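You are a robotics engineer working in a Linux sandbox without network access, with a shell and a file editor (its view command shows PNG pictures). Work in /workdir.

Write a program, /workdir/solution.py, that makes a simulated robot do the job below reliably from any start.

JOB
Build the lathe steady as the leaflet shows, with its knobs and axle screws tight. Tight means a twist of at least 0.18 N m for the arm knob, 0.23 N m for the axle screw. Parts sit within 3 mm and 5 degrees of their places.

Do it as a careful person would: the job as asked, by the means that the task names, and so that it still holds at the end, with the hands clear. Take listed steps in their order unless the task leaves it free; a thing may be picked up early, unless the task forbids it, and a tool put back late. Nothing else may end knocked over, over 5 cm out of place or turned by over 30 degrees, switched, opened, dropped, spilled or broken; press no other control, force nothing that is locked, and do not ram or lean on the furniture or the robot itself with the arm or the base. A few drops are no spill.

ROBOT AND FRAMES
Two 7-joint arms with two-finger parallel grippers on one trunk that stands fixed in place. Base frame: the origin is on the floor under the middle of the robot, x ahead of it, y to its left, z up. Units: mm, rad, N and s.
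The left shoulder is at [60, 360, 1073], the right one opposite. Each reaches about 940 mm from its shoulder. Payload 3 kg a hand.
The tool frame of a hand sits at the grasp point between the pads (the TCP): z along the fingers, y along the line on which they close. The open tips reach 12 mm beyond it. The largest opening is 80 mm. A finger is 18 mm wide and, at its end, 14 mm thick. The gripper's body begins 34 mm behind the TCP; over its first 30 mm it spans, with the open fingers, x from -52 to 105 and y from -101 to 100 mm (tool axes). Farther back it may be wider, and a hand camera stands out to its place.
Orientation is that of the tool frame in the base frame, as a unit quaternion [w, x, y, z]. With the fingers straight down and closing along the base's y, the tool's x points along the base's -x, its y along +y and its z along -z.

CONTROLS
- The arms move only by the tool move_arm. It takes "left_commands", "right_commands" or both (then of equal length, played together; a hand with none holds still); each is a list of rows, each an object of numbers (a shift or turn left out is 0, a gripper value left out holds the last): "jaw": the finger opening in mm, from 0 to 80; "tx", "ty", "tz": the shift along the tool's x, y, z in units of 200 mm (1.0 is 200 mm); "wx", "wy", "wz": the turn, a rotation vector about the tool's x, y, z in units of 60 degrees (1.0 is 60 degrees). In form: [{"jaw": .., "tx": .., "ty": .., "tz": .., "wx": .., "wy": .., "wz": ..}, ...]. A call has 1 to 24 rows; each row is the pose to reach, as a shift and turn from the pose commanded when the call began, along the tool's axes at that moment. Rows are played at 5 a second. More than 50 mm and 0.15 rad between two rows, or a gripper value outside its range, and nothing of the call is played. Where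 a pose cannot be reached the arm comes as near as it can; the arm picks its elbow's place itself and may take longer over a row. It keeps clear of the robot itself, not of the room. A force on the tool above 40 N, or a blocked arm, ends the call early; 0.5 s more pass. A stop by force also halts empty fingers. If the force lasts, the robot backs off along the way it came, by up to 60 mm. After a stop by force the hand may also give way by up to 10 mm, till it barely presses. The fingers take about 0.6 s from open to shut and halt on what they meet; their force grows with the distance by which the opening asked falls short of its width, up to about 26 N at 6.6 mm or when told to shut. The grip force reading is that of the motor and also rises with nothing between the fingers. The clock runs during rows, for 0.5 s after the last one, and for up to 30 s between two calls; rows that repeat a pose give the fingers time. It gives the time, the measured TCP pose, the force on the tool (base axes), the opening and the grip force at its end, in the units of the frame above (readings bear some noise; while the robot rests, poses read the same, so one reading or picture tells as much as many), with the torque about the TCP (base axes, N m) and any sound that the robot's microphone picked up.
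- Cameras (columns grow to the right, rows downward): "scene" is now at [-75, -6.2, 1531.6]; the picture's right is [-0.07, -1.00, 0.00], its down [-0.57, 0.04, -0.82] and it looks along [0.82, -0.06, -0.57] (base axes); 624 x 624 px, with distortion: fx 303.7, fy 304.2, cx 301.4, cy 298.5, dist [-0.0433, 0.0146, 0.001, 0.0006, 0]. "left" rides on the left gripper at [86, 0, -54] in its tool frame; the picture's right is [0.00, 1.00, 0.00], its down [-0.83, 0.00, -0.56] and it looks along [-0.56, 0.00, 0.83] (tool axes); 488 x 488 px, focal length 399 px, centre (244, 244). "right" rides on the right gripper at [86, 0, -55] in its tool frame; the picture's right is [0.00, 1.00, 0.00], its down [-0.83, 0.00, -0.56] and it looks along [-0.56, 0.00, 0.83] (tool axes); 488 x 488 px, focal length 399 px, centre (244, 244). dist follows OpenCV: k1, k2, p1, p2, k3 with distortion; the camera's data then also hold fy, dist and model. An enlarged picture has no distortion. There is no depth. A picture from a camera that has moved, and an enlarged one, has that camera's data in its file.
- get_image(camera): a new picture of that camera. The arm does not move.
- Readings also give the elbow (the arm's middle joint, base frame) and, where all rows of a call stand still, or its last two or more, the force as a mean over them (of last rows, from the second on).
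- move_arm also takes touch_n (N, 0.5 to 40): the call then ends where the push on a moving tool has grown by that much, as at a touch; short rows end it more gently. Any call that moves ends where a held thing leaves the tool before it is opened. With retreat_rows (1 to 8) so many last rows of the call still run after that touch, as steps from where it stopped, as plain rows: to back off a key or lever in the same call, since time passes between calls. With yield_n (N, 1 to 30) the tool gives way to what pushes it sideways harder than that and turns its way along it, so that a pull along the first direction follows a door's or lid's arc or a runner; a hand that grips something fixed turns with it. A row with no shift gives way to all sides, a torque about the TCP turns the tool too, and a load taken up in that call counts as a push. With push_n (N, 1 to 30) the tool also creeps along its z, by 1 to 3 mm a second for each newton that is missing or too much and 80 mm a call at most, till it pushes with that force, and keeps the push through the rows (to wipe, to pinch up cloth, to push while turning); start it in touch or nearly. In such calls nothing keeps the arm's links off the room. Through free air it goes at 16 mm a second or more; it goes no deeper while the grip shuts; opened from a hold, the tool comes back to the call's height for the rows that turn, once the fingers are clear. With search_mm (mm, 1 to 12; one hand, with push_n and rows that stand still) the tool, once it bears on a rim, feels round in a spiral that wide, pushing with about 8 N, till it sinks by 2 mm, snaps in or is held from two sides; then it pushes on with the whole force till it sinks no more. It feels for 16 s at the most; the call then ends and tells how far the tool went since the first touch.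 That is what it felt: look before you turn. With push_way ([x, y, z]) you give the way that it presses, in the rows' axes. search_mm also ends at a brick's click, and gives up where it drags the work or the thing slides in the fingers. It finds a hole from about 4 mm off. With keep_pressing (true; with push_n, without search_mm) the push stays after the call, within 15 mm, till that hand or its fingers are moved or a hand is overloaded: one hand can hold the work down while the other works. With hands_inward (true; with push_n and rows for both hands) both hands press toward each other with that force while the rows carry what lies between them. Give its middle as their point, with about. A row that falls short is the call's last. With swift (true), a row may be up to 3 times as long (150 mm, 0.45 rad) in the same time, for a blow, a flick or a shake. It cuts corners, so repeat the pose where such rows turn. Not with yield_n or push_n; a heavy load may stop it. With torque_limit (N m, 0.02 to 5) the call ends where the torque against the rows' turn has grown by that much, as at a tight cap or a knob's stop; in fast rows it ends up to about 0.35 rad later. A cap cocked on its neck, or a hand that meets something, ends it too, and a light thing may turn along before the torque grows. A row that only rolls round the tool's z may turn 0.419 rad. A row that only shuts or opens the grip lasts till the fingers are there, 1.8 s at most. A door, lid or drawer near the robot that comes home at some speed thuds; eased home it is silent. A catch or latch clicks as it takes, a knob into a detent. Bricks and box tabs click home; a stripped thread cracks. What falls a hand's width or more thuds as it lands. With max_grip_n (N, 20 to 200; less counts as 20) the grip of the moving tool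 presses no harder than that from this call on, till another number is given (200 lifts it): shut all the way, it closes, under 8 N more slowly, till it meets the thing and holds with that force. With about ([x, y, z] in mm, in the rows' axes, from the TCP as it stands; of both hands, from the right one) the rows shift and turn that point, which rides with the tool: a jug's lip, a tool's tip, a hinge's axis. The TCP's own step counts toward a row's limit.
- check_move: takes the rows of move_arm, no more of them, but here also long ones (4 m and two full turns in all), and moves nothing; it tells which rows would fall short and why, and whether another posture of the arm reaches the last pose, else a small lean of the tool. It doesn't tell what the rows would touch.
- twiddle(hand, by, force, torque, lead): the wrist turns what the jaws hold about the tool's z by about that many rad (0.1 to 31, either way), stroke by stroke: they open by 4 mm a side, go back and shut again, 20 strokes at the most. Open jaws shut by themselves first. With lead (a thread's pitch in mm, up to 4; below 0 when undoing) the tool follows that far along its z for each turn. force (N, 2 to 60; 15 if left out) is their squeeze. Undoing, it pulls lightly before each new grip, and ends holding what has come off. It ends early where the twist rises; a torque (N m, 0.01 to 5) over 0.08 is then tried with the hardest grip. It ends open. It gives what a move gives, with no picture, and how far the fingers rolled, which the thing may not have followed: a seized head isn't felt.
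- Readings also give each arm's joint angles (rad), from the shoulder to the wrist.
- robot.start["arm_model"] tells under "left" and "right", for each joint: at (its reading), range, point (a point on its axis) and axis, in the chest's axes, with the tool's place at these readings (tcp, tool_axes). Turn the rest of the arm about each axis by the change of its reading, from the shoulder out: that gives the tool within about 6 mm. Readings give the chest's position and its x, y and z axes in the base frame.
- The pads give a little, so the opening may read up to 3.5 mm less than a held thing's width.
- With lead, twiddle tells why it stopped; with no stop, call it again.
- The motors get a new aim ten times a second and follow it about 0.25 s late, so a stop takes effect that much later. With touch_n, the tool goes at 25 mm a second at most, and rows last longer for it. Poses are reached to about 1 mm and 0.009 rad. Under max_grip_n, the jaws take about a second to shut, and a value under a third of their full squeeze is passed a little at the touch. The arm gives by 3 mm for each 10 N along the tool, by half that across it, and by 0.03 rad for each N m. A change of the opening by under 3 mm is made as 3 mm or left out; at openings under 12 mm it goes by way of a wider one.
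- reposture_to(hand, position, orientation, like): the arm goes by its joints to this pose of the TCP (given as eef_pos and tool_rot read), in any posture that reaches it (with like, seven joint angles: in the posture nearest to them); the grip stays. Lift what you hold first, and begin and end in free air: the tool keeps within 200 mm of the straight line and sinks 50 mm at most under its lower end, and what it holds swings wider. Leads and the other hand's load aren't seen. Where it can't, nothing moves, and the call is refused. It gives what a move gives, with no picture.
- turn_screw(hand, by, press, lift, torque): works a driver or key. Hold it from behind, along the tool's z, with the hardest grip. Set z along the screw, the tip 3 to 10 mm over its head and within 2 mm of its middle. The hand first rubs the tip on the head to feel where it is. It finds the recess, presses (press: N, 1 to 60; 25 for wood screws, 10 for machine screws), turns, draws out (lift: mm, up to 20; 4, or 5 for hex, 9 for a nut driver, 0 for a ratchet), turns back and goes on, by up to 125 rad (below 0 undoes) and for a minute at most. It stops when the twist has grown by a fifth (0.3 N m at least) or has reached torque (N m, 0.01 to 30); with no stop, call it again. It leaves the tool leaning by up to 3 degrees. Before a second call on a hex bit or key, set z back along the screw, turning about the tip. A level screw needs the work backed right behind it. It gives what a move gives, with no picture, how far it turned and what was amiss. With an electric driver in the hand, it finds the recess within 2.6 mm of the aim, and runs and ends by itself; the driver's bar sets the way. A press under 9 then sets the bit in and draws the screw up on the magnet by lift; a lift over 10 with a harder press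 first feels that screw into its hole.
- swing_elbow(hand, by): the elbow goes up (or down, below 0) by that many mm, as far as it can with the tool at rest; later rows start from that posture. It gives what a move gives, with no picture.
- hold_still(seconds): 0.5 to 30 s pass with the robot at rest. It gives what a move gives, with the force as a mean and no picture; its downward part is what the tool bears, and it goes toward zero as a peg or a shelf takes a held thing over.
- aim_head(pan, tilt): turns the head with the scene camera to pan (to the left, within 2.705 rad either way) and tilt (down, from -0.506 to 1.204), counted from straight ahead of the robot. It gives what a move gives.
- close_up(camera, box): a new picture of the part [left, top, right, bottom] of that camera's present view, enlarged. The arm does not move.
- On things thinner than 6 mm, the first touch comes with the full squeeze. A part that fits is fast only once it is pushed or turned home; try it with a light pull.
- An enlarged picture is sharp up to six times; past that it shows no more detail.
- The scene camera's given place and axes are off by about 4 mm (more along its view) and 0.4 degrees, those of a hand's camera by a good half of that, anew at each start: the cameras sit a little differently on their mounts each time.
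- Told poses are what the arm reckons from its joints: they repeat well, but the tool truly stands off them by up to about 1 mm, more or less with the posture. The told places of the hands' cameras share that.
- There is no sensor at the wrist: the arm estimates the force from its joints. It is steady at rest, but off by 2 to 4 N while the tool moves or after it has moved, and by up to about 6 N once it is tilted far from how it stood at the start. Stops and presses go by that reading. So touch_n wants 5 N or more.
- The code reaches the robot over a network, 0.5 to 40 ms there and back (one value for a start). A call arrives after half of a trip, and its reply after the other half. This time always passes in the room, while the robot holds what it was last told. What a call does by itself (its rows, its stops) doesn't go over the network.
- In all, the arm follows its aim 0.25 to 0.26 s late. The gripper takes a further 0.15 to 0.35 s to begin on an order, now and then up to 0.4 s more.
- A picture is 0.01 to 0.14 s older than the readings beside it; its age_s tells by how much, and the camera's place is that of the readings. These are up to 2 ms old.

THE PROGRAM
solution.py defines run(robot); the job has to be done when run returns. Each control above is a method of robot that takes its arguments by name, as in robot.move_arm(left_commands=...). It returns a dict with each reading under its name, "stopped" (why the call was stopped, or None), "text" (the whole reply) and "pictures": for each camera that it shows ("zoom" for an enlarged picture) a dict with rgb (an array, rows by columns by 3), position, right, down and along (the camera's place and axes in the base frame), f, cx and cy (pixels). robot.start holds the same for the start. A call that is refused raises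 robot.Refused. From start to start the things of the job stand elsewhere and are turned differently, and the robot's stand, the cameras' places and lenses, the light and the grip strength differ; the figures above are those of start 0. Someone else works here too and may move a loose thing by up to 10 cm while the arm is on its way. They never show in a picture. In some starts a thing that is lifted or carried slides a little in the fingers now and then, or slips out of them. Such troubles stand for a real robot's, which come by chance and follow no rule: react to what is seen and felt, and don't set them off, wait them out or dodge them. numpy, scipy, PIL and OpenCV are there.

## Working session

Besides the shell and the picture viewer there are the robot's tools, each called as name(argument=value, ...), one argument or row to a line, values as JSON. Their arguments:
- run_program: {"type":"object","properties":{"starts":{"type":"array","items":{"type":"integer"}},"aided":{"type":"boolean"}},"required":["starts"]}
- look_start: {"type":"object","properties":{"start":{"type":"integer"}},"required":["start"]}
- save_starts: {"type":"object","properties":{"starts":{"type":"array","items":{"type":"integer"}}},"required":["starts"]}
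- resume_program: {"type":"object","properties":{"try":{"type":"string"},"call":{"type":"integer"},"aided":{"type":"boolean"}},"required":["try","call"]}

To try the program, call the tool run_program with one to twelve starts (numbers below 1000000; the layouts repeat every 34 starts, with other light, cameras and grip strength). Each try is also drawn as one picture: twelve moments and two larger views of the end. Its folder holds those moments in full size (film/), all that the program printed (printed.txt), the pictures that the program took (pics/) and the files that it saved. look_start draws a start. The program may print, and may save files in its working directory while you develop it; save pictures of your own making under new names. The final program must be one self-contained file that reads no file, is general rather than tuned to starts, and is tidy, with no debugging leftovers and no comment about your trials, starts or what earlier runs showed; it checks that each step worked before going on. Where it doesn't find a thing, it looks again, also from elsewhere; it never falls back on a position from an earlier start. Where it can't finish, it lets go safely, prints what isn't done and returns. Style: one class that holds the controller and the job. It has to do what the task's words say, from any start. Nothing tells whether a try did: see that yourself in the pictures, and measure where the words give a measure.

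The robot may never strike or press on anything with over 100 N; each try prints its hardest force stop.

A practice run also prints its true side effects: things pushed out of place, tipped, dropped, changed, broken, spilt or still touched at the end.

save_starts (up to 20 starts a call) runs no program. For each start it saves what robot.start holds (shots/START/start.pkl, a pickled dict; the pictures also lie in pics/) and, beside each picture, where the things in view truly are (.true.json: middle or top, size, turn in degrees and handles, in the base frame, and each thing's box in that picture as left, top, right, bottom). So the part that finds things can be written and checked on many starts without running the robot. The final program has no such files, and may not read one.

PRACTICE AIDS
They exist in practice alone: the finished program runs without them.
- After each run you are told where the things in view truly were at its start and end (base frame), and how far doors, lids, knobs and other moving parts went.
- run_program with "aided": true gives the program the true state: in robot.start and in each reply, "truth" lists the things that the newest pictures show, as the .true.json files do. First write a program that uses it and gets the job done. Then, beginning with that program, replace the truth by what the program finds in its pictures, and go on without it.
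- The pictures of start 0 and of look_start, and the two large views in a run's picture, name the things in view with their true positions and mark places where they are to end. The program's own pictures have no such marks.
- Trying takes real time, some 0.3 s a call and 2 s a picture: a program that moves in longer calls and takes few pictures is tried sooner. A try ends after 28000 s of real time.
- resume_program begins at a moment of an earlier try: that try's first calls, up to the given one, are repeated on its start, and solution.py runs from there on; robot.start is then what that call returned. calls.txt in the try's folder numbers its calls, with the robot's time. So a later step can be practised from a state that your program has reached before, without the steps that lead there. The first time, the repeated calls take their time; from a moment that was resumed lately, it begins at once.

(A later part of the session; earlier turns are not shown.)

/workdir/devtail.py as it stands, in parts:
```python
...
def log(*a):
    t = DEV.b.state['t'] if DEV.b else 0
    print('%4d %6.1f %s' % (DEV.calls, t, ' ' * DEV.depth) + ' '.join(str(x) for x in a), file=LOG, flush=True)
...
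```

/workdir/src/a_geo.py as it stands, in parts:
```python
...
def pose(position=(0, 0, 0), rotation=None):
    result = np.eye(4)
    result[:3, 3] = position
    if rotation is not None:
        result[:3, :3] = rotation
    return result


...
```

run_program(
  starts=[12,14,15,16],
  aided=true,
)

```text
start 12: the program ran to its end; ended at 1605 s after 806 calls; force stops 0; side effects: none; picture: runs/025_start12/film.png
truly, at the start (base frame, mm): steady ring middle [755.0, -51.0, 772.0], turned -90.0 degrees; steady foot middle [815.0, 275.0, 764.0], turned -90.0 degrees; slotted arm middle [635.0, 275.0, 755.0], turned -90.0 degrees; clamp washer middle [878.0, 123.0, 753.0], turned 47.0 degrees; brass axle middle [828.0, -309.0, 764.0], turned 136.0 degrees; steady wheel middle [625.0, -280.0, 758.0], turned -59.0 degrees; slotted arm middle [695.0, 275.0, 755.0], turned -90.0 degrees; clamp washer middle [601.0, 91.0, 753.0], turned -165.0 degrees; brass axle middle [668.0, -492.0, 755.0], turned -144.0 degrees; steady wheel middle [705.0, -272.0, 758.0], turned -90.0 degrees; slotted arm middle [830.0, 388.0, 751.0], turned 27.0 degrees; clamp washer middle [787.0, 156.0, 753.0], turned -111.0 degrees; brass axle middle [661.0, -369.0, 764.0], turned -161.0 degrees; steady wheel middle [775.0, -300.0, 758.0], turned -62.0 degrees; arm knob middle [756.0, 267.0, 760.0], turned -142.0 degrees; axle screw middle [723.0, -436.0, 755.0], turned 28.0 degrees
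truly, at the end (base frame, mm): steady ring middle [718.0, -52.0, 772.0], turned -66.0 degrees; steady foot middle [669.0, 59.0, 782.0], turned 24.0 degrees; slotted arm middle [758.0, -143.0, 773.0], turned -66.0 degrees; clamp washer middle [620.0, -52.0, 783.0], turned 152.0 degrees; steady wheel middle [682.0, -60.0, 793.0], turned -46.0 degrees; slotted arm middle [774.0, 7.0, 773.0], turned 54.0 degrees; clamp washer middle [765.0, -158.0, 783.0], turned 118.0 degrees; steady wheel middle [740.0, -102.0, 793.0], turned -83.0 degrees; slotted arm middle [636.0, -54.0, 773.0], turned 174.0 degrees; clamp washer middle [784.0, 21.0, 783.0], turned -141.0 degrees; steady wheel middle [749.0, -31.0, 793.0], turned -119.0 degrees; arm knob middle [784.0, 20.0, 799.0], turned 142.0 degrees; arm knob middle [620.0, -53.0, 799.0], turned -91.0 degrees; axle screw middle [681.0, -59.0, 793.0], turned 22.0 degrees; arm knob middle [765.0, -159.0, 799.0], turned -91.0 degrees; tee handle hex key middle [863.0, -341.0, 810.0], turned -90.0 degrees
Setback: the arm would not go on its seat
Setback: the hand was stopped on its way down to the screw
Setback: the ring is not where it was
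Setback: the ring is not where it was
Setback: the ring is not where it was
Setback: the ring is not where it was
Setback: the ring is not where it was
Setback: the ring is not where it was
Giving up: too many setbacks
Not done: screw 1 is not tight; screw 2 is not tight; screw 3 is not tight

start 14: the program ran to its end; ended at 2165 s after 862 calls; force stops 0; side effects: none; picture: runs/025_start14/film.png
truly, at the start (base frame, mm): steady ring middle [755.0, -50.0, 772.0], turned -90.0 degrees; steady foot middle [814.0, 173.0, 764.0], turned 78.0 degrees; slotted arm middle [626.0, 357.0, 754.0], turned 79.0 degrees; clamp washer middle [604.0, 119.0, 753.0], turned -173.0 degrees; brass axle middle [797.0, -395.0, 764.0], turned -171.0 degrees; steady wheel middle [629.0, -301.0, 758.0], turned 128.0 degrees; slotted arm middle [701.0, 292.0, 755.0], turned 103.0 degrees; clamp washer middle [722.0, 134.0, 753.0], turned -150.0 degrees; brass axle middle [853.0, -482.0, 748.0], turned -25.0 degrees; steady wheel middle [705.0, -272.0, 758.0], turned -90.0 degrees; slotted arm middle [755.0, 275.0, 755.0], turned -90.0 degrees; clamp washer middle [597.0, 33.0, 752.0], turned -18.0 degrees; brass axle middle [811.0, -476.0, 748.0], turned -5.0 degrees; steady wheel middle [764.0, -302.0, 758.0], turned 1.0 degrees; arm knob middle [825.0, 372.0, 751.0], turned 144.0 degrees; axle screw middle [618.0, -377.0, 755.0], turned 109.0 degrees
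truly, at the end (base frame, mm): steady ring middle [838.0, -179.0, 772.0], turned -142.0 degrees; steady foot middle [934.0, -104.0, 782.0], turned 128.0 degrees; slotted arm middle [761.0, -240.0, 773.0], turned -142.0 degrees; clamp washer middle [747.0, -251.0, 783.0], turned 179.0 degrees; steady wheel middle [867.0, -202.0, 793.0], turned 35.0 degrees; slotted arm middle [817.0, -101.0, 773.0], turned 98.0 degrees; clamp washer middle [925.0, -226.0, 783.0], turned 52.0 degrees; steady wheel middle [796.0, -211.0, 793.0], turned -148.0 degrees; slotted arm middle [909.0, -220.0, 773.0], turned -22.0 degrees; steady wheel middle [823.0, -145.0, 793.0], turned 139.0 degrees; arm knob middle [814.0, -84.0, 799.0], turned 73.0 degrees; arm knob middle [925.0, -226.0, 799.0], turned -118.0 degrees; arm knob middle [746.0, -251.0, 799.0], turned -50.0 degrees; buffing cloth middle [778.0, -609.0, 759.0], its own corners [[666.0, -633.0, 741.0], [773.0, -630.0, 741.0], [901.0, -531.0, 741.0], [759.0, -664.0, 762.0]], 20% lying open
The lathe steady is built.

start 15: the program ran to its end; ended at 1081 s after 560 calls; force stops 0; side effects: none; picture: runs/025_start15/film.png
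truly, at the start (base frame, mm): steady ring middle [755.0, -50.0, 772.0], turned -90.0 degrees; steady foot middle [813.0, 397.0, 755.0], turned 5.0 degrees; slotted arm middle [601.0, 367.0, 753.0], turned 111.0 degrees; clamp washer middle [592.0, -54.0, 750.0], turned 97.0 degrees; brass axle middle [742.0, -435.0, 764.0], turned -172.0 degrees; steady wheel middle [790.0, -269.0, 758.0], turned 19.0 degrees; slotted arm middle [695.0, 275.0, 755.0], turned -90.0 degrees; clamp washer middle [688.0, 125.0, 753.0], turned -103.0 degrees; brass axle middle [571.0, -362.0, 748.0], turned -62.0 degrees; steady wheel middle [717.0, -301.0, 758.0], turned 81.0 degrees; slotted arm middle [755.0, 275.0, 755.0], turned -90.0 degrees; clamp washer middle [877.0, 132.0, 753.0], turned 171.0 degrees; brass axle middle [710.0, -484.0, 748.0], turned -153.0 degrees; steady wheel middle [797.0, -458.0, 755.0], turned 53.0 degrees; arm knob middle [642.0, 188.0, 760.0], turned 79.0 degrees; axle screw middle [663.0, -433.0, 755.0], turned -167.0 degrees
truly, at the end (base frame, mm): steady ring middle [713.0, -35.0, 772.0], turned -66.0 degrees; steady foot middle [662.0, 76.0, 782.0], turned 24.0 degrees; slotted arm middle [754.0, -126.0, 773.0], turned -66.0 degrees; clamp washer middle [761.0, -141.0, 783.0], turned -60.0 degrees; brass axle middle [736.0, -85.0, 788.0], turned 143.0 degrees; steady wheel middle [790.0, -269.0, 758.0], turned 19.0 degrees; slotted arm middle [632.0, -38.0, 773.0], turned 175.0 degrees; brass axle middle [571.0, -362.0, 748.0], turned -62.0 degrees; steady wheel middle [717.0, -301.0, 758.0], turned 81.0 degrees; slotted arm middle [768.0, 25.0, 773.0], turned 55.0 degrees; brass axle middle [710.0, -484.0, 748.0], turned -153.0 degrees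; steady wheel middle [797.0, -459.0, 755.0], turned 53.0 degrees; arm knob middle [778.0, 39.0, 799.0], turned 27.0 degrees; axle screw middle [663.0, -433.0, 755.0], turned -167.0 degrees; arm knob middle [614.0, -36.0, 799.0], turned 88.0 degrees; axle screw middle [592.0, -483.0, 746.0], turned 156.0 degrees
Setback: the knob is not where it was
Setback: the right hand did not get where it was sent (out of reach)
Setback: row 1 steps farther than a row can; nothing moved
Setback: the right hand did not get where it was sent (out of reach)
Setback: the right hand did not get where it was sent (out of reach)
Setback: the right hand did not get where it was sent (out of reach)
Setback: the right hand did not get where it was sent (out of reach)
Giving up: too many setbacks
Giving up: the right hand did not get where it was sent (out of reach)
Not done: axle 2 is not mounted; axle 3 is not mounted; wheel 1 is not mounted; wheel 2 is not mounted; wheel 3 is not mounted; screw 1 is not mounted; screw 2 is not mounted; screw 3 is not mounted

start 16: the program ran to its end; ended at 1802 s after 801 calls; force stops 0; side effects: none; picture: runs/025_start16/film.png
truly, at the start (base frame, mm): steady ring middle [755.0, -50.0, 772.0], turned -90.0 degrees; steady foot middle [811.0, 254.0, 764.0], turned -82.0 degrees; slotted arm middle [693.0, 395.0, 746.0], turned 4.0 degrees; clamp washer middle [821.0, 153.0, 753.0], turned -108.0 degrees; brass axle middle [816.0, -414.0, 764.0], turned 28.0 degrees; steady wheel middle [645.0, -463.0, 754.0], turned -142.0 degrees; slotted arm middle [695.0, 275.0, 755.0], turned -90.0 degrees; clamp washer middle [773.0, 164.0, 753.0], turned -76.0 degrees; brass axle middle [854.0, -268.0, 764.0], turned -155.0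 degrees; steady wheel middle [717.0, -300.0, 758.0], turned 44.0 degrees; slotted arm middle [755.0, 275.0, 755.0], turned -90.0 degrees; clamp washer middle [592.0, 292.0, 750.0], turned 5.0 degrees; brass axle middle [703.0, -477.0, 755.0], turned 176.0 degrees; steady wheel middle [763.0, -503.0, 749.0], turned -53.0 degrees; arm knob middle [860.0, 277.0, 760.0], turned -89.0 degrees; axle screw middle [855.0, -459.0, 750.0], turned -107.0 degrees
truly, at the end (base frame, mm): steady ring middle [726.0, -51.0, 772.0], turned -72.0 degrees; steady foot middle [688.0, 65.0, 782.0], turned 18.0 degrees; slotted arm middle [756.0, -144.0, 773.0], turned -72.0 degrees; clamp washer middle [628.0, -41.0, 783.0], turned -149.0 degrees; steady wheel middle [689.0, -55.0, 793.0], turned -1.0 degrees; slotted arm middle [645.0, -45.0, 773.0], turned 167.0 degrees; steady wheel middle [758.0, -32.0, 793.0], turned 17.0 degrees; slotted arm middle [788.0, 2.0, 773.0], turned 47.0 degrees; clamp washer middle [761.0, -161.0, 783.0], turned 31.0 degrees; steady wheel middle [742.0, -101.0, 793.0], turned -31.0 degrees; arm knob middle [628.0, -41.0, 799.0], turned -47.0 degrees; arm knob middle [799.0, 14.0, 799.0], turned 18.0 degrees; arm knob middle [761.0, -162.0, 799.0], turned -177.0 degrees; tee handle hex key middle [863.0, -340.0, 810.0], turned -90.0 degrees; buffing cloth middle [778.0, -609.0, 759.0], its own corners [[666.0, -633.0, 741.0], [773.0, -630.0, 741.0], [901.0, -531.0, 741.0], [759.0, -664.0, 762.0]], 20% lying open
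Setback: the hand was stopped on its way down to the washer
Setback: the ring is not where it was
Setback: the ring is not where it was
Setback: the ring is not where it was
Setback: the ring is not where it was
Setback: the ring is not where it was
Setback: the ring is not where it was
Giving up: too many setbacks
Not done: screw 2 is not tight; screw 3 is not tight
```

```bash
cd /workdir; cat > lg.sh <<'E'
# lg.sh run start from to [width] [grep]
grep -v -E "^ +[0-9]+ +[0-9.]+ +(arm|foot|wheel|axle|screw|knob|washer)( \[|$)" runs/$1_start$2/log.txt | awk -v a=$3 -v b=$4 '$1>=a && $1<=b' | grep -E "${6:-.}" | sed -e 's/; the commanded pose[^[]*//; s/the force on the tool changed by as much as was asked/TOUCH/; s/stopped in row/row/; s/ (left hand)//; s/ (right hand)//; s/move_arm //; s/  */ /g' | cut -c1-${5:-230}
E
chmod +x lg.sh; ./lg.sh 025 14 740 900 260
```

```text
 741 1390.6 <plan PLAN idx 2 cost 5.8 | screw [ 635.8 -459.7 742.8] tilt79.9>-90 yaw59.1 m0.82 | pick right [ 635.8 -482.8 755.9] yaw89 lean25>89 g(-54, 0)[ 8.9 0. 25. ] open21 | put right [672.4 -40. 819. ] yaw113 lean53>-66 g(-54, 0)[ 8.9 0. 25. ] open21 
 743 1392.6 seen screw [ 635.6 -458. 742.8] tilt80.0>-91 yaw62.3 m0.94 d [-0.52 1.69 -0.01]
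 746 1397.7 lower right off [ 0.12 -0.32 -0.48] rot 0.1 F [-2.5, 0.4, 1.4] str 545
 747 1399.0 shut 3.7
 748 1401.1 <pick True 
 748 1401.1 >mount 2
 750 1405.2 fit see_held d [ 1.21 0.07 -0.61] r [-0.1 0.1 -0.3] match 0.75/82
 751 1405.2 fit see_ring d [-0.21 0.09 0.01] r 0.1 match 0.81/887 of 
 751 1405.2 fit seat_in d [-0.26 0.35 0. ] r [-0. 0. -0.] match 0.99/17
 754 1410.9 * {'touch_n': 6.0} [672.6 -39.7 827.5] yaw113 lean53>-65 F [0.6, -0.2, 1.5] Tz -0.17 w 3.5 row 6: TOUCH
 754 1410.9 lower right off [0.54 0.13 9.77] rot 0.3 F [0.6, -0.2, 1.5] str 654
 757 1414.6 * {'touch_n': 6.0} [673.1 -41.4 827.1] yaw113 lean54>-65 F [1.8, -0.9, 0.7] Tz -0.07 w 3.5 row 5: TOUCH
 757 1414.6 lower right off [0.22 0.25 9.37] rot 0.4 F [1.8, -0.9, 0.7] str 653
 760 1418.2 * {'touch_n': 6.0} [671.2 -37. 826.1] yaw113 lean53>-66 F [0.1, -0.5, 1.8] Tz -0.09 w 3.5 row 5: TOUCH
 760 1418.2 lower right off [-0.05 1. 8.37] rot 0.3 F [0.1, -0.5, 1.8] str 654
 763 1422.5 lower right off [-0.19 0.58 -0.03] rot 0.5 F [0.0, -0.7, 2.1] str 653
 763 1422.5 <insert True 
 766 1425.9 fit see_ring d [0.18 0.34 0. ] r -0.2 match 0.82/831 of 
 766 1425.9 fit seat_in d [0.15 0.11 0. ] r [0. 0. 0.] match 0.94/137
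 766 1425.9 fit see_seated d [ 0.13 -0.08 0.31] r 0.5 match 1.00/49 of 
 766 1425.9 >tighten_screw 0
 766 1425.9 >take_key
 769 1434.8 fit fit_key d [ 0.02 -0.03 0.02] r [0.2 0.1 0. ] match 0.90/166
 769 1434.8 fit fit_key d [ 0.07 -0.15 0.02] r [-0.1 -0. -0. ] match 0.90/166
 772 1439.8 lower right off [ 0.75 -0.08 0.07] rot 0.6 F [0.2, 1.8, 0.6] str 706
 773 1441.1 shut 19.8
 776 1448.8 fit see_held d [-0.53 0.85 0. ] r [-0.5 -0.6 -0.1] match 0.86/186
 777 1448.8 fit see_ring d [-0.41 -0.26 0.02] r 0.3 match 0.85/994 of 
 777 1448.8 fit seat_in d [-0.45 0.54 0. ] r [-0. -0. 0.] match 0.91/112
 779 1452.7 lower right off [ 0.58 -0.26 -0.15] rot 0.4 F [0.0, 1.6, 1.0] str 640
 780 1518.2 * turn_screw {'by': 60.0, 'press': 10.0, 'lift': 5.0, 'torque': 0.33} [732.5 -89.9 920. ] yaw-75 lean0>-47 F [-1.5, 0.8, -1.3] Tz -0.34 w 19.8 None ['turned: 5.271']
 783 1525.1 fit see_held d [ 0.55 0.72 -0.05] r [-0.4 0.2 -0. ] match 0.85/187
 784 1525.1 fit see_ring d [0.63 0.26 0.01] r -0.1 match 0.86/922 of 
 784 1525.1 fit seat_in d [-0.52 0.53 0. ] r [-0. -0. 0.] match 0.95/95
 786 1529.2 lower right off [-0.49 0.4 -0.28] rot 0.2 F [-3.3, 2.2, 0.3] str 642
 787 1589.3 * turn_screw {'by': 60.0, 'press': 10.0, 'lift': 5.0, 'torque': 0.33} [733.1 -91.8 917. ] yaw-75 lean0>-138 F [-0.3, 1.8, 0.4] Tz -0.13 w 19.8 None ['turned: 14.713']
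 790 1596.3 fit see_held d [0.48 0.37 0.08] r [-0.2 0.1 0. ] match 0.87/187
 791 1596.3 fit see_ring d [-1.47 -0.85 0.02] r -0.6 match 0.83/1008 of 
 791 1596.3 fit seat_in d [-0.38 0.6 0. ] r [ 0. -0. 0.] match 0.87/120
 793 1600.6 lower right off [-0.1 -0.34 -0.74] rot 0.1 F [-0.7, 0.7, 1.8] str 640
 794 1661.3 * turn_screw {'by': 60.0, 'press': 10.0, 'lift': 5.0, 'torque': 0.33} [733. -90.8 910.8] yaw49 lean0>-38 F [0.1, -0.6, 1.6] Tz -0.12 w 19.8 the twist has grown ['turned: 3.648']
 795 1663.2 >tighten_screw 1
 797 1664.8 fit see_held d [-0.51 -0.24 -0.19] r [ 0.1 -0.4 -0.1] match 0.85/186
 798 1664.8 fit see_ring d [ 0.52 0.01 -0. ] r 0.1 match 0.85/882 of 
 798 1664.8 fit seat_in d [0.26 0.06 0. ] r [ 0. -0. -0.] match 0.79/96
 800 1668.9 lower right off [ 1.05 0.14 -0.3 ] rot 0.1 F [-0.5, 0.6, -2.5] str 678
 801 1733.5 * turn_screw {'by': 60.0, 'press': 10.0, 'lift': 5.0, 'torque': 0.33} [740.7 -22.2 920.7] yaw-65 lean0>41 F [-0.7, -0.1, 1.4] Tz -0.23 w 19.8 None ['turned: 0.716']
 804 1740.1 fit see_held d [ 0.4 -0.54 0.03] r [0.3 0.2 0.1] match 0.84/188
 805 1740.1 fit see_ring d [ 0.15 -0.27 -0. ] r 0.0 match 0.86/883 of 
 805 1740.1 fit seat_in d [0.25 0.07 0. ] r [ 0. -0. -0.] match 0.75/98
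 807 1744.2 lower right off [-0.49 -0.26 -0.31] rot 0.3 F [0.8, 1.0, 3.0] str 678
 808 1796.0 * turn_screw {'by': 60.0, 'press': 10.0, 'lift': 5.0, 'torque': 0.33} [741.7 -23.2 919.6] yaw-69 lean0>-34 F [-1.8, 0.3, -0.7] Tz -0.19 w 19.8 None ['turned: 0.541']
 811 1802.8 fit see_held d [ 0.49 0.25 -0.03] r [-0.1 0.3 -0. ] match 0.85/187
 812 1802.8 fit see_ring d [ 0.24 -0.35 -0.01] r -0.1 match 0.84/908 of 
 812 1802.8 fit seat_in d [0.2 0.12 0. ] r [ 0. -0. -0.] match 0.79/99
 814 1806.9 lower right off [-0.84 0.51 0.41] rot 0.3 F [-0.7, 1.2, -0.5] str 678
 815 1854.1 * turn_screw {'by': 60.0, 'press': 10.0, 'lift': 5.0, 'torque': 0.33} [741.9 -21.1 918.2] yaw-71 lean1>-88 F [1.7, 0.8, -0.1] Tz -0.21 w 19.8 None ['turned: 10.35']
 818 1861.0 fit see_held d [1.49 0.39 0.15] r [-0.2 0.7 -0. ] match 0.86/189
 819 1861.0 fit see_ring d [-0.2 0.22 -0.01] r -0.0 match 0.83/845 of 
 819 1861.0 fit seat_in d [0.2 0.22 0. ] r [ 0. -0. -0.] match 0.76/90
 821 1865.4 lower right off [ 0.61 0.11 -0.78] rot 0.3 F [-1.8, -0.4, 1.8] str 680
 822 1910.0 * turn_screw {'by': 60.0, 'press': 10.0, 'lift': 5.0, 'torque': 0.33} [741.4 -20.9 911. ] yaw-11 lean2>-11 F [0.5, -0.5, -0.4] Tz -0.1 w 19.8 the twist has grown ['turned: 8.814']
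 823 1911.9 >tighten_screw 2
 825 1915.3 fit see_held d [ 0.76 -1.01 0.01] r [ 0.5 0.3 -0.1] match 0.79/190
 826 1915.3 fit see_ring d [ 0.98 -0.81 -0. ] r -0.8 match 0.89/986 of 
 826 1915.3 fit seat_in d [0.41 0.35 0. ] r [ 0. 0. -0.] match 0.90/101
 828 1919.6 lower right off [-0.57 0.18 -0.63] rot 0.2 F [1.0, -0.1, 0.9] str 608
 829 1974.2 * turn_screw {'by': 60.0, 'press': 10.0, 'lift': 5.0, 'torque': 0.33} [677. -49.4 918.2] yaw-71 lean1>-89 F [0.3, -0.5, -0.2] Tz -0.37 w 19.8 None ['turned: 10.332']
 832 1981.1 fit see_held d [-0.25 -1.39 -0.15] r [ 0.7 -0.3 0.3] match 0.86/189
 833 1981.1 fit see_ring d [ 0.1 -0.26 -0. ] r 0.0 match 0.88/1061 of 
 833 1981.1 fit seat_in d [0.34 0.25 0. ] r [ 0. 0. -0.] match 0.87/110
 835 1985.5 lower right off [ 0.5 0.45 -0.64] rot 0.4 F [0.1, 1.5, 0.3] str 607
 836 2043.9 * turn_screw {'by': 60.0, 'press': 10.0, 'lift': 5.0, 'torque': 0.33} [676. -51.4 917.1] yaw-77 lean2>-99 F [-0.2, 0.4, -0.4] Tz -0.23 w 19.8 None ['turned: 13.666']
 839 2051.0 fit see_held d [0.64 0.23 0.03] r [-0.1 0.1 0. ] match 0.88/189
 840 2051.0 fit see_ring d [-1.49 -0.5 -0. ] r 0.2 match 0.88/1111 of 
 840 2051.0 fit seat_in d [0.55 0.3 0. ] r [-0. 0. 0.] match 0.89/115
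 842 2055.3 lower right off [0.07 0.1 0.41] rot 0.3 F [0.3, -0.2, 1.4] str 606
 843 2118.1 * turn_screw {'by': 60.0, 'press': 10.0, 'lift': 5.0, 'torque': 0.33} [676.4 -51.6 912.8] yaw-133 lean2>-156 F [0.2, 1.3, 3.4] Tz -0.02 w 19.8 the bit has found no recess ['turned: 0.0']
 846 2125.4 fit see_held d [-0.07 -0.33 -0.04] r [ 0.2 -0.1 -0. ] match 0.86/189
 847 2125.4 fit see_ring d [-2.39 -1.82 0.01] r -0.1 match 0.85/1142 of 
 847 2125.4 fit seat_in d [0.82 0.4 0. ] r [-0. 0. 0.] match 0.86/119
 849 2129.5 lower right off [ 1.11 0.04 -0.26] rot 0.4 F [0.9, 0.4, 1.8] str 603
 850 2143.9 * turn_screw {'by': 60.0, 'press': 10.0, 'lift': 5.0, 'torque': 0.33} [673. -51.9 911.2] yaw10 lean3>9 F [-0.8, 1.4, 1.4] Tz -0.18 w 19.8 the twist has grown ['turned: 0.611']
 851 2145.8 >return_key
 853 2149.8 fit see_held d [ 0.63 -1.55 0.75] r [ 0.7 0. -0. ] match 0.29/193
 854 2149.8 fit return_key d [ 0.23 -0.66 -0. ] r [ 0. 0. -0.] match 0.78/92
 858 2157.0 lower right off [ 0.69 -0.66 -0.19] rot 0.3 F [0.4, 1.3, 2.2] str 707
 860 2160.4 >wind_up
 862 2165.1 END undone [] real 4673 cpu 170
```

View /workdir/runs/025_start14/film.png

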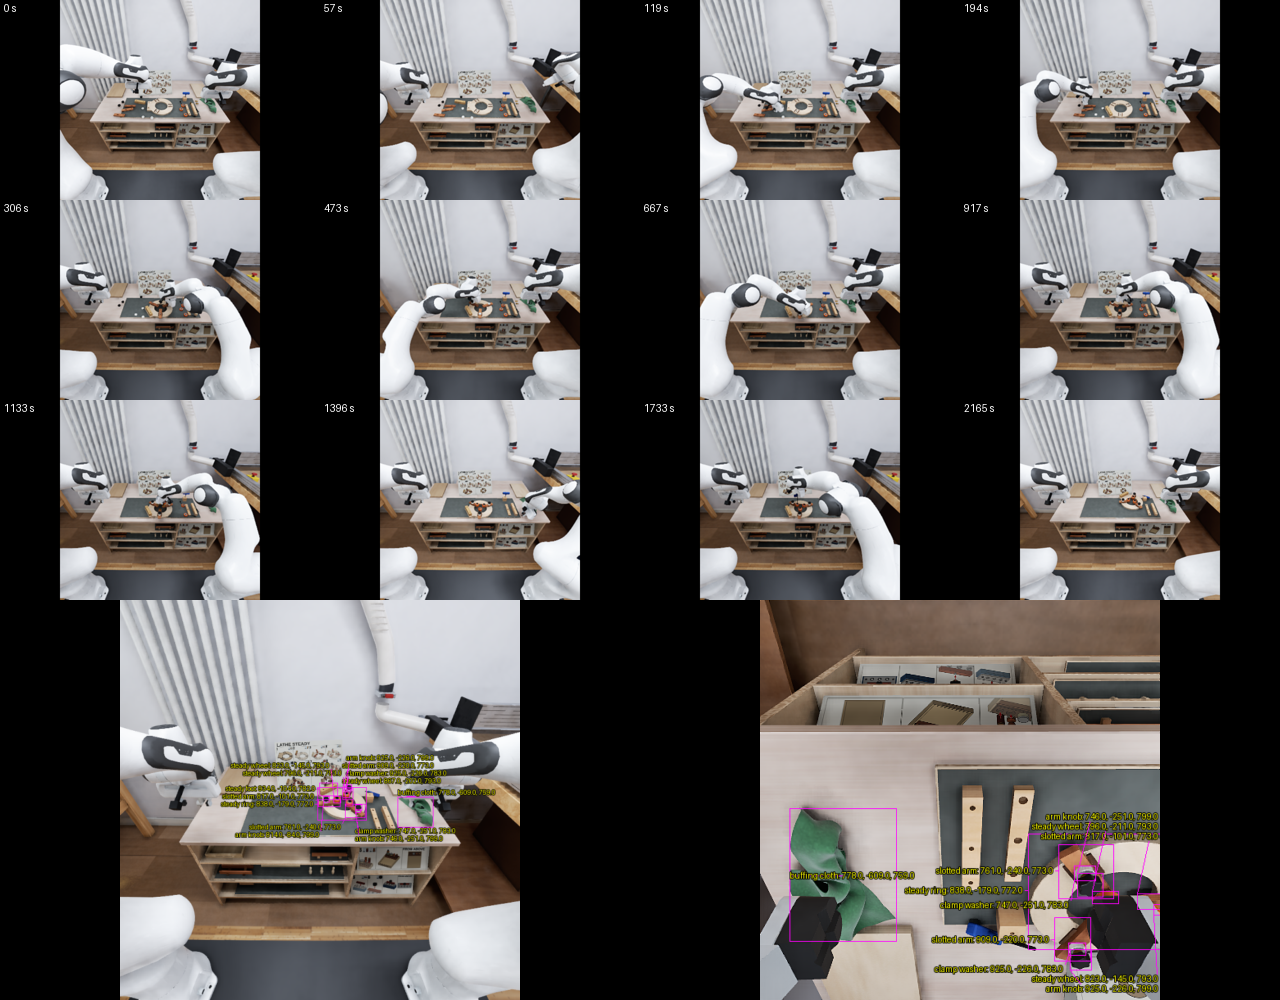

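```bash
cd /workdir; for s in 12 14 15 16; do tail -1 runs/025_start$s/log.txt | sed 's/undone.*real/real/'; done; ./lg.sh 025 12 700 830 200; echo; ./lg.sh 025 16 725 830 200; d=runs/025_start14; ls $d | tail -45 | head -14 | tr '\n' ' '; ls $d/pics | tail -4
```

```text
 806 1604.7 END real 2940 cpu 228
 862 2165.1 END real 4673 cpu 170
 559 1081.4 END real 1800 cpu 86
 801 1802.5 END real 3636 cpu 305
 700 1284.9 lower right off [0.36 0.02 0.32] rot 0.3 F [0.2, 0.6, -1.3] str 565
 702 1288.3 <plan PLAN idx 1 cost 5.5 | screw [ 675.9 -494.8 742.6] tilt79.8>-29 yaw-30.9 m0.73 | pick right [ 695.8 -506.2 755.3] yaw150 lean16>150 g(-63, 0)[ 8.5 0. 24.8] open21 | put right [733. -1
 705 1294.9 seen screw [ 677. -496. 742.4] tilt78.5>-31 yaw0.2 m0.93 d [ 0.67 -1.76 0.29]
 705 1294.9 <pick False 
 705 1294.9 <plan PLAN idx 1 cost 5.4 | screw [ 677. -496. 742.4] tilt78.5>-31 yaw0.2 m0.73 | pick right [ 695.4 -507.4 755.4] yaw148 lean15>148 g(-63, 0)[ 8.5 0. 23.8] open21 | put right [733. -12.4 
 707 1296.4 seen screw [ 676.7 -496. 742.5] tilt80.0>-31 yaw14.9 m0.93 d [-0.3 -0.18 -0.42]
 710 1301.4 lower right off [ 0.07 -0. 0.21] rot 0.3 F [0.7, 1.0, -0.9] str 632
 711 1303.1 shut 3.4
 712 1305.2 <pick True 
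 712 1305.2 >mount 1
 714 1309.6 fit see_held d [ 0.82 -0.03 -0.73] r [ 0. -0.5 0.1] match 0.96/79
 715 1309.6 fit see_ring d [ 0.75 -0.3 -0.03] r 0.0 match 0.87/570 of 
 715 1309.6 fit seat_in d [0. 0. 0.] r [0. 0. 0.] match 0.00/0
 718 1315.4 lower right off [ 0.42 -0.01 -0.23] rot 0.3 F [1.4, 1.7, -1.6] str 622
 718 1315.4 <insert True 
 721 1318.6 fit see_ring d [-0.04 -0.32 -0.02] r 0.0 match 0.86/646 of 
 721 1318.6 fit seat_in d [-0.04 -0.55 0. ] r [0. 0. 0.] match 0.80/154
 721 1318.6 fit see_seated d [ 0.19 -0.26 -0.56] r -0.6 match 0.99/49 of 
 721 1318.6 >add screw
 721 1318.6 <plan PLAN idx None cost 18.6 | screw [ 806.5 -452.8 742.3] tilt77.9>-153 yaw-112.9 m0.85 | pick right [ 779.8 -467.4 759.9] yaw25 lean8>70 g(-72, 2)[10.9 0. 33.4] open25 | put right [ 672
 722 1322.6 * swing_elbow {'by': 300} [734.5 -12.6 871.9] yaw158 lean63>-21 F [0.3, 2.8, -1.5] Tz -0.28 w 22.1 None ['right hand out of reach, approached as far as the arm can: row 1']
 725 1328.8 seen screw [ 806.7 -452.9 742.5] tilt80.0>-153 yaw-105.1 m0.86 d [ 0.08 -0.12 -0.56]
 725 1328.8 <pick False 
 725 1328.8 <plan PLAN PUSH cost 5.2 | screw [ 806.7 -452.9 742.5] tilt80.0>-153 yaw-105.1 m0.85 | right [ 759.5 -451.9 762.3] yaw-44 lean0>53 -> [ 783. -475. 762.] (6s)
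 727 1338.2 seen screw [ 807. -452.2 742.5] tilt80.0>-152 yaw-108.0 m0.83 d [0.4 0.57 0.01]
 730 1343.3 lower right off [-0.06 -0.23 0.75] rot 0.3 F [0.5, 1.8, -0.5] str 626
 744 1363.1 stock: ring [716.6 -50.7 748.7] tilt0.0>-9 yaw-66.1 key [ 864.4 -339.5 751.3] tilt1.9>-133 yaw90.1 missing {}
 744 1363.1 <plan PLAN idx 2 cost 4.5 | screw [ 811.9 -458.6 742.1] tilt76.6>-118 yaw-159.4 m0.79 | pick right [ 801.5 -477.8 754.4] yaw61 lean13>61 g(-63, 0)[ 6.9 0. 24. ] open21 | put right [672.3 -
 746 1370.1 seen screw [ 813. -458.6 742.5] tilt80.0>-117 yaw-163.3 m0.91 d [ 1.15 -0.3 -0.77]
 746 1370.1 <pick False 
 746 1370.1 <plan PLAN idx 2 cost 6.8 | screw [ 813. -458.6 742.5] tilt80.0>-117 yaw-163.3 m0.79 | pick right [ 802.7 -478. 755. ] yaw62 lean16>62 g(-63, 0)[ 8.5 0. 23.8] open21 | put right [671.7 -54
 748 1371.5 seen screw [ 812.6 -458.8 742.4] tilt78.6>-117 yaw-156.2 m0.93 d [-0.34 -0.1 0.43]
 751 1376.5 lower right off [-0.4 -0.67 -0.55] rot 0.2 F [0.4, 0.7, 0.1] str 661
 752 1377.8 shut 3.4
 753 1379.9 <pick True 
 753 1379.9 >mount 2
 756 1386.3 fit see_held d [0.13 0.02 0.23] r [-0. 0.7 -0.1] match 0.78/80
 757 1386.3 fit see_ring d [-0.08 -0.15 0.02] r 0.0 match 0.87/881 of 
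 757 1386.3 fit seat_in d [0. 0. 0.] r [0. 0. 0.] match 0.00/0
 760 1392.1 lower right off [ 0.62 -0.05 -0.76] rot 0.7 F [1.7, -0.2, -0.4] str 553
 760 1392.1 <insert True 
 763 1395.5 fit see_ring d [0.09 0.34 0.03] r 0.0 match 0.90/885 of 
 763 1395.5 fit seat_in d [-0.01 -0.09 -0. ] r [ 0. -0. 0.] match 0.81/151
 763 1395.5 fit see_seated d [-0.08 -0.05 -0.73] r -0.2 match 1.00/49 of 
 763 1395.5 >tighten_screw 0
 763 1395.5 >take_key
 765 1400.1 fit fit_key d [-0.05 -0.04 -0.28] r [ 0.1 0.3 -0.2] match 0.91/161
 765 1400.1 fit fit_key d [ 0.08 -0.11 -0.12] r [-0. -0. -0.] match 0.90/161
 768 1405.1 lower right off [-0.13 -0.19 0.23] rot 0.3 F [-0.5, 0.5, -1.4] str 707
 769 1406.9 shut 19.6
 772 1414.7 fit see_held d [-0.3 0.11 -0.38] r [-0. -0.5 -0.1] match 0.83/187
 773 1414.7 fit see_ring d [0.7 0.15 0.02] r -0.2 match 0.90/950 of 
 773 1414.7 fit seat_in d [0.14 0.31 0. ] r [-0. -0. 0.] match 0.89/88
 775 1418.8 lower right off [ 0.04 -0.6 0.41] rot 0.4 F [0.1, 1.4, -2.1] str 641
 776 1484.2 * turn_screw {'by': 60.0, 'press': 10.0, 'lift': 5.0, 'torque': 0.33} [733.4 -88.4 915. ] yaw-74 lean0>169 F [-0.4, 2.0, -8.4] Tz -0.16 w 19.6 None ['turned: 13.142']
 779 1491.1 fit see_held d [ 0.04 0.92 -0. ] r [-0.5 -0.1 0.1] match 0.81/188
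 780 1491.1 fit see_ring d [ 2.27 -5.15 -0. ] r 0.0 match 0.27/1053 of 24 19 17 27 17 21 19 20 16 18 16 17 14 12 13 12 13 11 11 11 12 12
 780 1491.1 !! tighten_screw RuntimeError('the ring is not where it was')
 780 1491.1 >regroup
 780 1491.1 >tighten_screw 0
 782 1506.5 fit see_held d [ 0.42 0.14 -0.03] r [-0.1 0.2 0. ] match 0.82/190
 783 1506.5 fit see_ring d [ 2.39 -5.37 -0. ] r -0.0 match 0.28/1046 of 23 20 16 28 20 20 16 20 15 19 15 16 15 14 13 14 12 12 10 11 10 12
 783 1506.5 !! tighten_screw RuntimeError('the ring is not where it was')
 783 1506.5 >regroup
 783 1506.5 >tighten_screw 0
 785 1522.0 fit see_held d [0.1 0.07 0.03] r [-0. 0. -0.] match 0.84/190
 786 1522.0 fit see_ring d [ 2.27 -5.16 -0. ] r 0.0 match 0.28/1046 of 22 20 15 28 19 24 16 19 16 19 14 16 15 14 14 13 11 11 11 12 12 14
 786 1522.0 !! tighten_screw RuntimeError('the ring is not where it was')
 786 1522.0 >regroup
 786 1522.0 >tighten_screw 0
 788 1537.9 fit see_held d [0.39 0.01 0.04] r [-0. 0.2 0. ] match 0.81/189
 789 1537.9 fit see_ring d [ 2.02 -5.11 -0. ] r 0.0 match 0.29/1057 of 24 19 14 29 20 21 16 19 15 19 13 15 15 12 11 12 10 11 11 12 10 12
 789 1537.9 !! tighten_screw RuntimeError('the ring is not where it was')
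 789 1537.9 >regroup
 789 1537.9 >tighten_screw 0
 791 1553.4 fit see_held d [-0.07 0.02 0.02] r [-0. -0. 0.] match 0.81/189
 792 1553.4 fit see_ring d [ 3.15 -7.73 -0.01] r 0.0 match 0.32/1053 of 23 20 18 31 21 23 18 20 17 19 16 14 14 14 14 14 11 12 12 12 11 13
 792 1553.4 !! tighten_screw RuntimeError('the ring is not where it was')
 792 1553.4 >regroup
 792 1553.4 >tighten_screw 0
 794 1569.1 fit see_held d [-0.22 0.01 -0.03] r [-0. -0.1 -0. ] match 0.82/189
 795 1569.1 fit see_ring d [ 3.12 -6.79 -0.01] r -0.1 match 0.31/1042 of 22 20 15 30 19 20 17 20 17 19 16 15 15 14 13 12 12 12 11 13 11 12
 795 1569.1 !! tighten_screw RuntimeError('the ring is not where it was')
 795 1569.1 >wind_up
 795 1569.1 >regroup
 795 1569.1 >return_key
 797 1589.2 fit see_held d [-0.05 -0.04 0.11] r [0. 0. 0.] match 0.80/191
 798 1589.2 fit return_key d [1.06 0.04 0. ] r [-0. 0. 0.] match 1.00/93
 802 1596.7 lower right off [ 0.08 -0.76 -0.59] rot 0.5 F [3.5, 1.7, -2.2] str 706
 806 1604.7 END undone ['screw 1 is not tight', 'screw 2 is not tight', 'screw 3 is not tight'] real 2940 cpu 228

 726 1403.9 * {'touch_n': 6.0} [676.1 -38.2 826.9] yaw112 lean54>-67 F [0.8, 0.4, 0.1] Tz -0.19 w 3.1 row 7: TOUCH
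 726 1403.9 lower right off [ 0.26 -0.45 8.62] rot 0.3 F [0.8, 0.4, 0.1] str 663
 729 1407.4 * {'touch_n': 6.0} [674.4 -33.2 827.1] yaw112 lean54>-67 F [1.3, 0.3, 1.4] Tz -0.15 w 3.1 row 6: TOUCH
 729 1407.4 lower right off [0.1 0.85 8.82] rot 0.4 F [1.3, 0.3, 1.4] str 664
 732 1411.7 lower right off [ 0.29 -0.11 -0.68] rot 0.5 F [1.7, -0.3, 0.2] str 662
 732 1411.7 <insert True 
 735 1414.9 fit see_ring d [ 0.12 0.15 -0.03] r -0.0 match 0.67/829 of 67 49 45 67 67 60 42 40 38 39 24 37 24 23 22 24 21 21 19 20 20 20
 735 1414.9 fit seat_in d [ 0.59 -0.6 0. ] r [ 0. 0. -0.] match 0.95/137
 735 1414.9 fit see_seated d [ 0.05 -0.01 -1.41] r 0.2 match 1.00/48 of 
 735 1414.9 >tighten_screw 0
 735 1414.9 >take_key
 738 1438.7 fit fit_key d [-0.08 -0.22 -0.48] r [-0.3 0.2 -0.1] match 0.97/166
 738 1438.7 fit fit_key d [ 0. -0.08 -0.32] r [0. 0. 0.] match 0.91/166
 741 1443.5 lower right off [ 0.36 -0.06 0.83] rot 0.2 F [0.7, -1.1, 0.0] str 707
 742 1444.8 shut 19.8
 745 1452.5 fit see_held d [ 0.35 0.32 -0.45] r [-0.2 -0.1 0.2] match 0.81/185
 746 1452.5 fit see_ring d [-0.1 -0.28 -0.01] r -0.1 match 0.83/993 of 
 746 1452.5 fit seat_in d [-0.2 1.35 0. ] r [-0. -0. 0.] match 0.94/95
 748 1456.5 lower right off [ 0.61 -0.36 0.16] rot 0.5 F [0.7, -0.4, -0.4] str 644
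 749 1511.6 * turn_screw {'by': 60.0, 'press': 10.0, 'lift': 5.0, 'torque': 0.33} [735.2 -88.5 918.4] yaw-79 lean0>-84 F [1.6, 0.0, -1.5] Tz -0.17 w 19.5 None ['turned: 10.507']
 752 1518.7 fit see_held d [ 0.48 1.15 -0.05] r [-0.6 0.1 -0. ] match 0.81/189
 753 1518.7 fit see_ring d [-0.5 -0.16 0.01] r -0.2 match 0.84/995 of 
 753 1518.7 fit seat_in d [-0.16 1.29 0. ] r [-0. 0. 0.] match 0.95/107
 755 1522.8 lower right off [-0.35 0.13 0.08] rot 0.2 F [0.8, -0.9, 0.2] str 644
 756 1582.8 * turn_screw {'by': 60.0, 'press': 10.0, 'lift': 5.0, 'torque': 0.33} [733.1 -89.6 916.4] yaw-80 lean0>-91 F [1.0, 0.0, -1.1] Tz -0.13 w 19.5 None ['turned: 13.491']
 759 1589.9 fit see_held d [1.63 0.22 0.16] r [-0.1 0.7 -0. ] match 0.82/191
 760 1589.9 fit see_ring d [-1.85 -1. -0. ] r -0.9 match 0.85/989 of 
 760 1589.9 fit seat_in d [-0.16 1.27 0. ] r [-0. -0. 0.] match 0.94/116
 762 1593.9 lower right off [ 0.16 -0.33 -0.93] rot 0.4 F [1.6, -0.8, 0.2] str 643
 763 1656.6 * turn_screw {'by': 60.0, 'press': 10.0, 'lift': 5.0, 'torque': 0.33} [737.7 -89.5 910.4] yaw55 lean0>79 F [0.3, 1.2, 0.7] Tz -0.01 w 19.5 the bit has found no recess ['turned: 0.0']
 766 1659.9 fit see_held d [-0.67 0.24 -0.2 ] r [-0.1 -0.4 0. ] match 0.81/188
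 767 1659.9 fit see_ring d [ 2.69 -0.73 0. ] r 0.5 match 0.83/907 of 
 767 1659.9 fit seat_in d [-0.24 1.54 0. ] r [-0. -0. 0.] match 0.93/86
 769 1664.1 lower right off [ 0.14 0.39 -0.54] rot 0.5 F [1.1, -1.6, 1.1] str 645
 770 1677.1 * turn_screw {'by': 60.0, 'press': 10.0, 'lift': 5.0, 'torque': 0.33} [737.3 -89.9 910.3] yaw-9 lean0>-34 F [1.2, -0.7, 0.3] Tz -0.04 w 19.8 the twist has grown ['turned: 0.733']
 771 1679.0 >tighten_screw 1
 773 1682.3 fit see_held d [-1.02 -1.54 0.01] r [ 0.8 -0.6 0.1] match 0.82/187
 774 1682.3 fit see_ring d [ 8.29 -9.5 -0.01] r 5.1 match 0.39/828 of 20 18 18 22 18 28 17 38 17 33 16 35 14 34 14 31 14 32 14 31 13 30
 774 1682.3 !! tighten_screw RuntimeError('the ring is not where it was')
 774 1682.3 >regroup
 774 1682.3 >tighten_screw 1
 776 1699.2 fit see_held d [-0.77 -1.53 -0.07] r [ 0.8 -0.4 0.1] match 0.84/186
 777 1699.2 fit see_ring d [ 8.09 -9.12 -0. ] r 5.3 match 0.35/824 of 18 16 18 28 24 29 13 35 14 34 16 33 16 33 16 31 14 31 13 31 13 28
 777 1699.2 !! tighten_screw RuntimeError('the ring is not where it was')
 777 1699.2 >regroup
 777 1699.2 >tighten_screw 1
 779 1715.1 fit see_held d [-0.01 0.11 0. ] r [-0.1 -0. -0. ] match 0.84/187
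 780 1715.1 fit see_ring d [ 8.13 -10.14 -0.01] r 11.1 match 0.36/787 of 19 22 20 25 20 27 15 32 15 35 17 35 15 34 14 32 13 32 13 31 13 30
 780 1715.1 !! tighten_screw RuntimeError('the ring is not where it was')
 780 1715.1 >regroup
 780 1715.1 >tighten_screw 1
 782 1730.6 fit see_held d [-0.02 0.13 0.07] r [-0.1 0. -0. ] match 0.84/187
 783 1730.6 fit see_ring d [ 7.84 -9.54 -0.01] r 5.4 match 0.36/819 of 20 20 19 27 22 27 16 36 18 34 16 35 14 34 17 31 16 32 13 30 14 29
 783 1730.6 !! tighten_screw RuntimeError('the ring is not where it was')
 783 1730.6 >regroup
 783 1730.6 >tighten_screw 1
 785 1746.8 fit see_held d [0.05 0.19 0.07] r [-0.1 0. -0. ] match 0.85/187
 786 1746.8 fit see_ring d [ 8.17 -10.02 -0.01] r 8.2 match 0.36/815 of 18 17 18 28 22 24 15 33 17 36 15 34 13 34 15 31 13 31 14 31 14 29
 786 1746.8 !! tighten_screw RuntimeError('the ring is not where it was')
 786 1746.8 >regroup
 786 1746.8 >tighten_screw 1
 788 1764.4 fit see_held d [0.01 0.06 0.01] r [-0. 0. -0.] match 0.85/187
 789 1764.4 fit see_ring d [ 8.12 -9.54 -0.01] r 5.2 match 0.37/828 of 19 17 19 28 22 25 14 37 18 35 15 35 16 34 15 32 15 32 14 30 14 30
 789 1764.4 !! tighten_screw RuntimeError('the ring is not where it was')
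 789 1764.4 >wind_up
 789 1764.4 >regroup
 789 1764.4 >return_key
 792 1786.5 fit see_held d [ 0.01 -0.11 0.03] r [ 0.1 -0. -0.1] match 0.86/187
 793 1786.5 fit return_key d [ 0.1 0.9 -0. ] r [0. 0. 0.] match 0.99/94
 797 1793.9 lower right off [-0.05 -0.55 2.38] rot 0.2 F [0.3, -3.6, 5.5] str 708
 801 1802.5 END undone ['screw 2 is not tight', 'screw 3 is not tight'] real 3636 cpu 305
f0818_see_held.jpg f0819_see_ring.jpg f0825_see_held.jpg f0826_see_ring.jpg f0832_see_held.jpg f0833_see_ring.jpg f0839_see_held.jpg f0840_see_ring.jpg f0846_see_held.jpg f0847_see_ring.jpg f0853_see_held.jpg f0854_return_key.jpg film film.png 917_zoom.json
917_zoom.png
918_right.json
918_right.png
```

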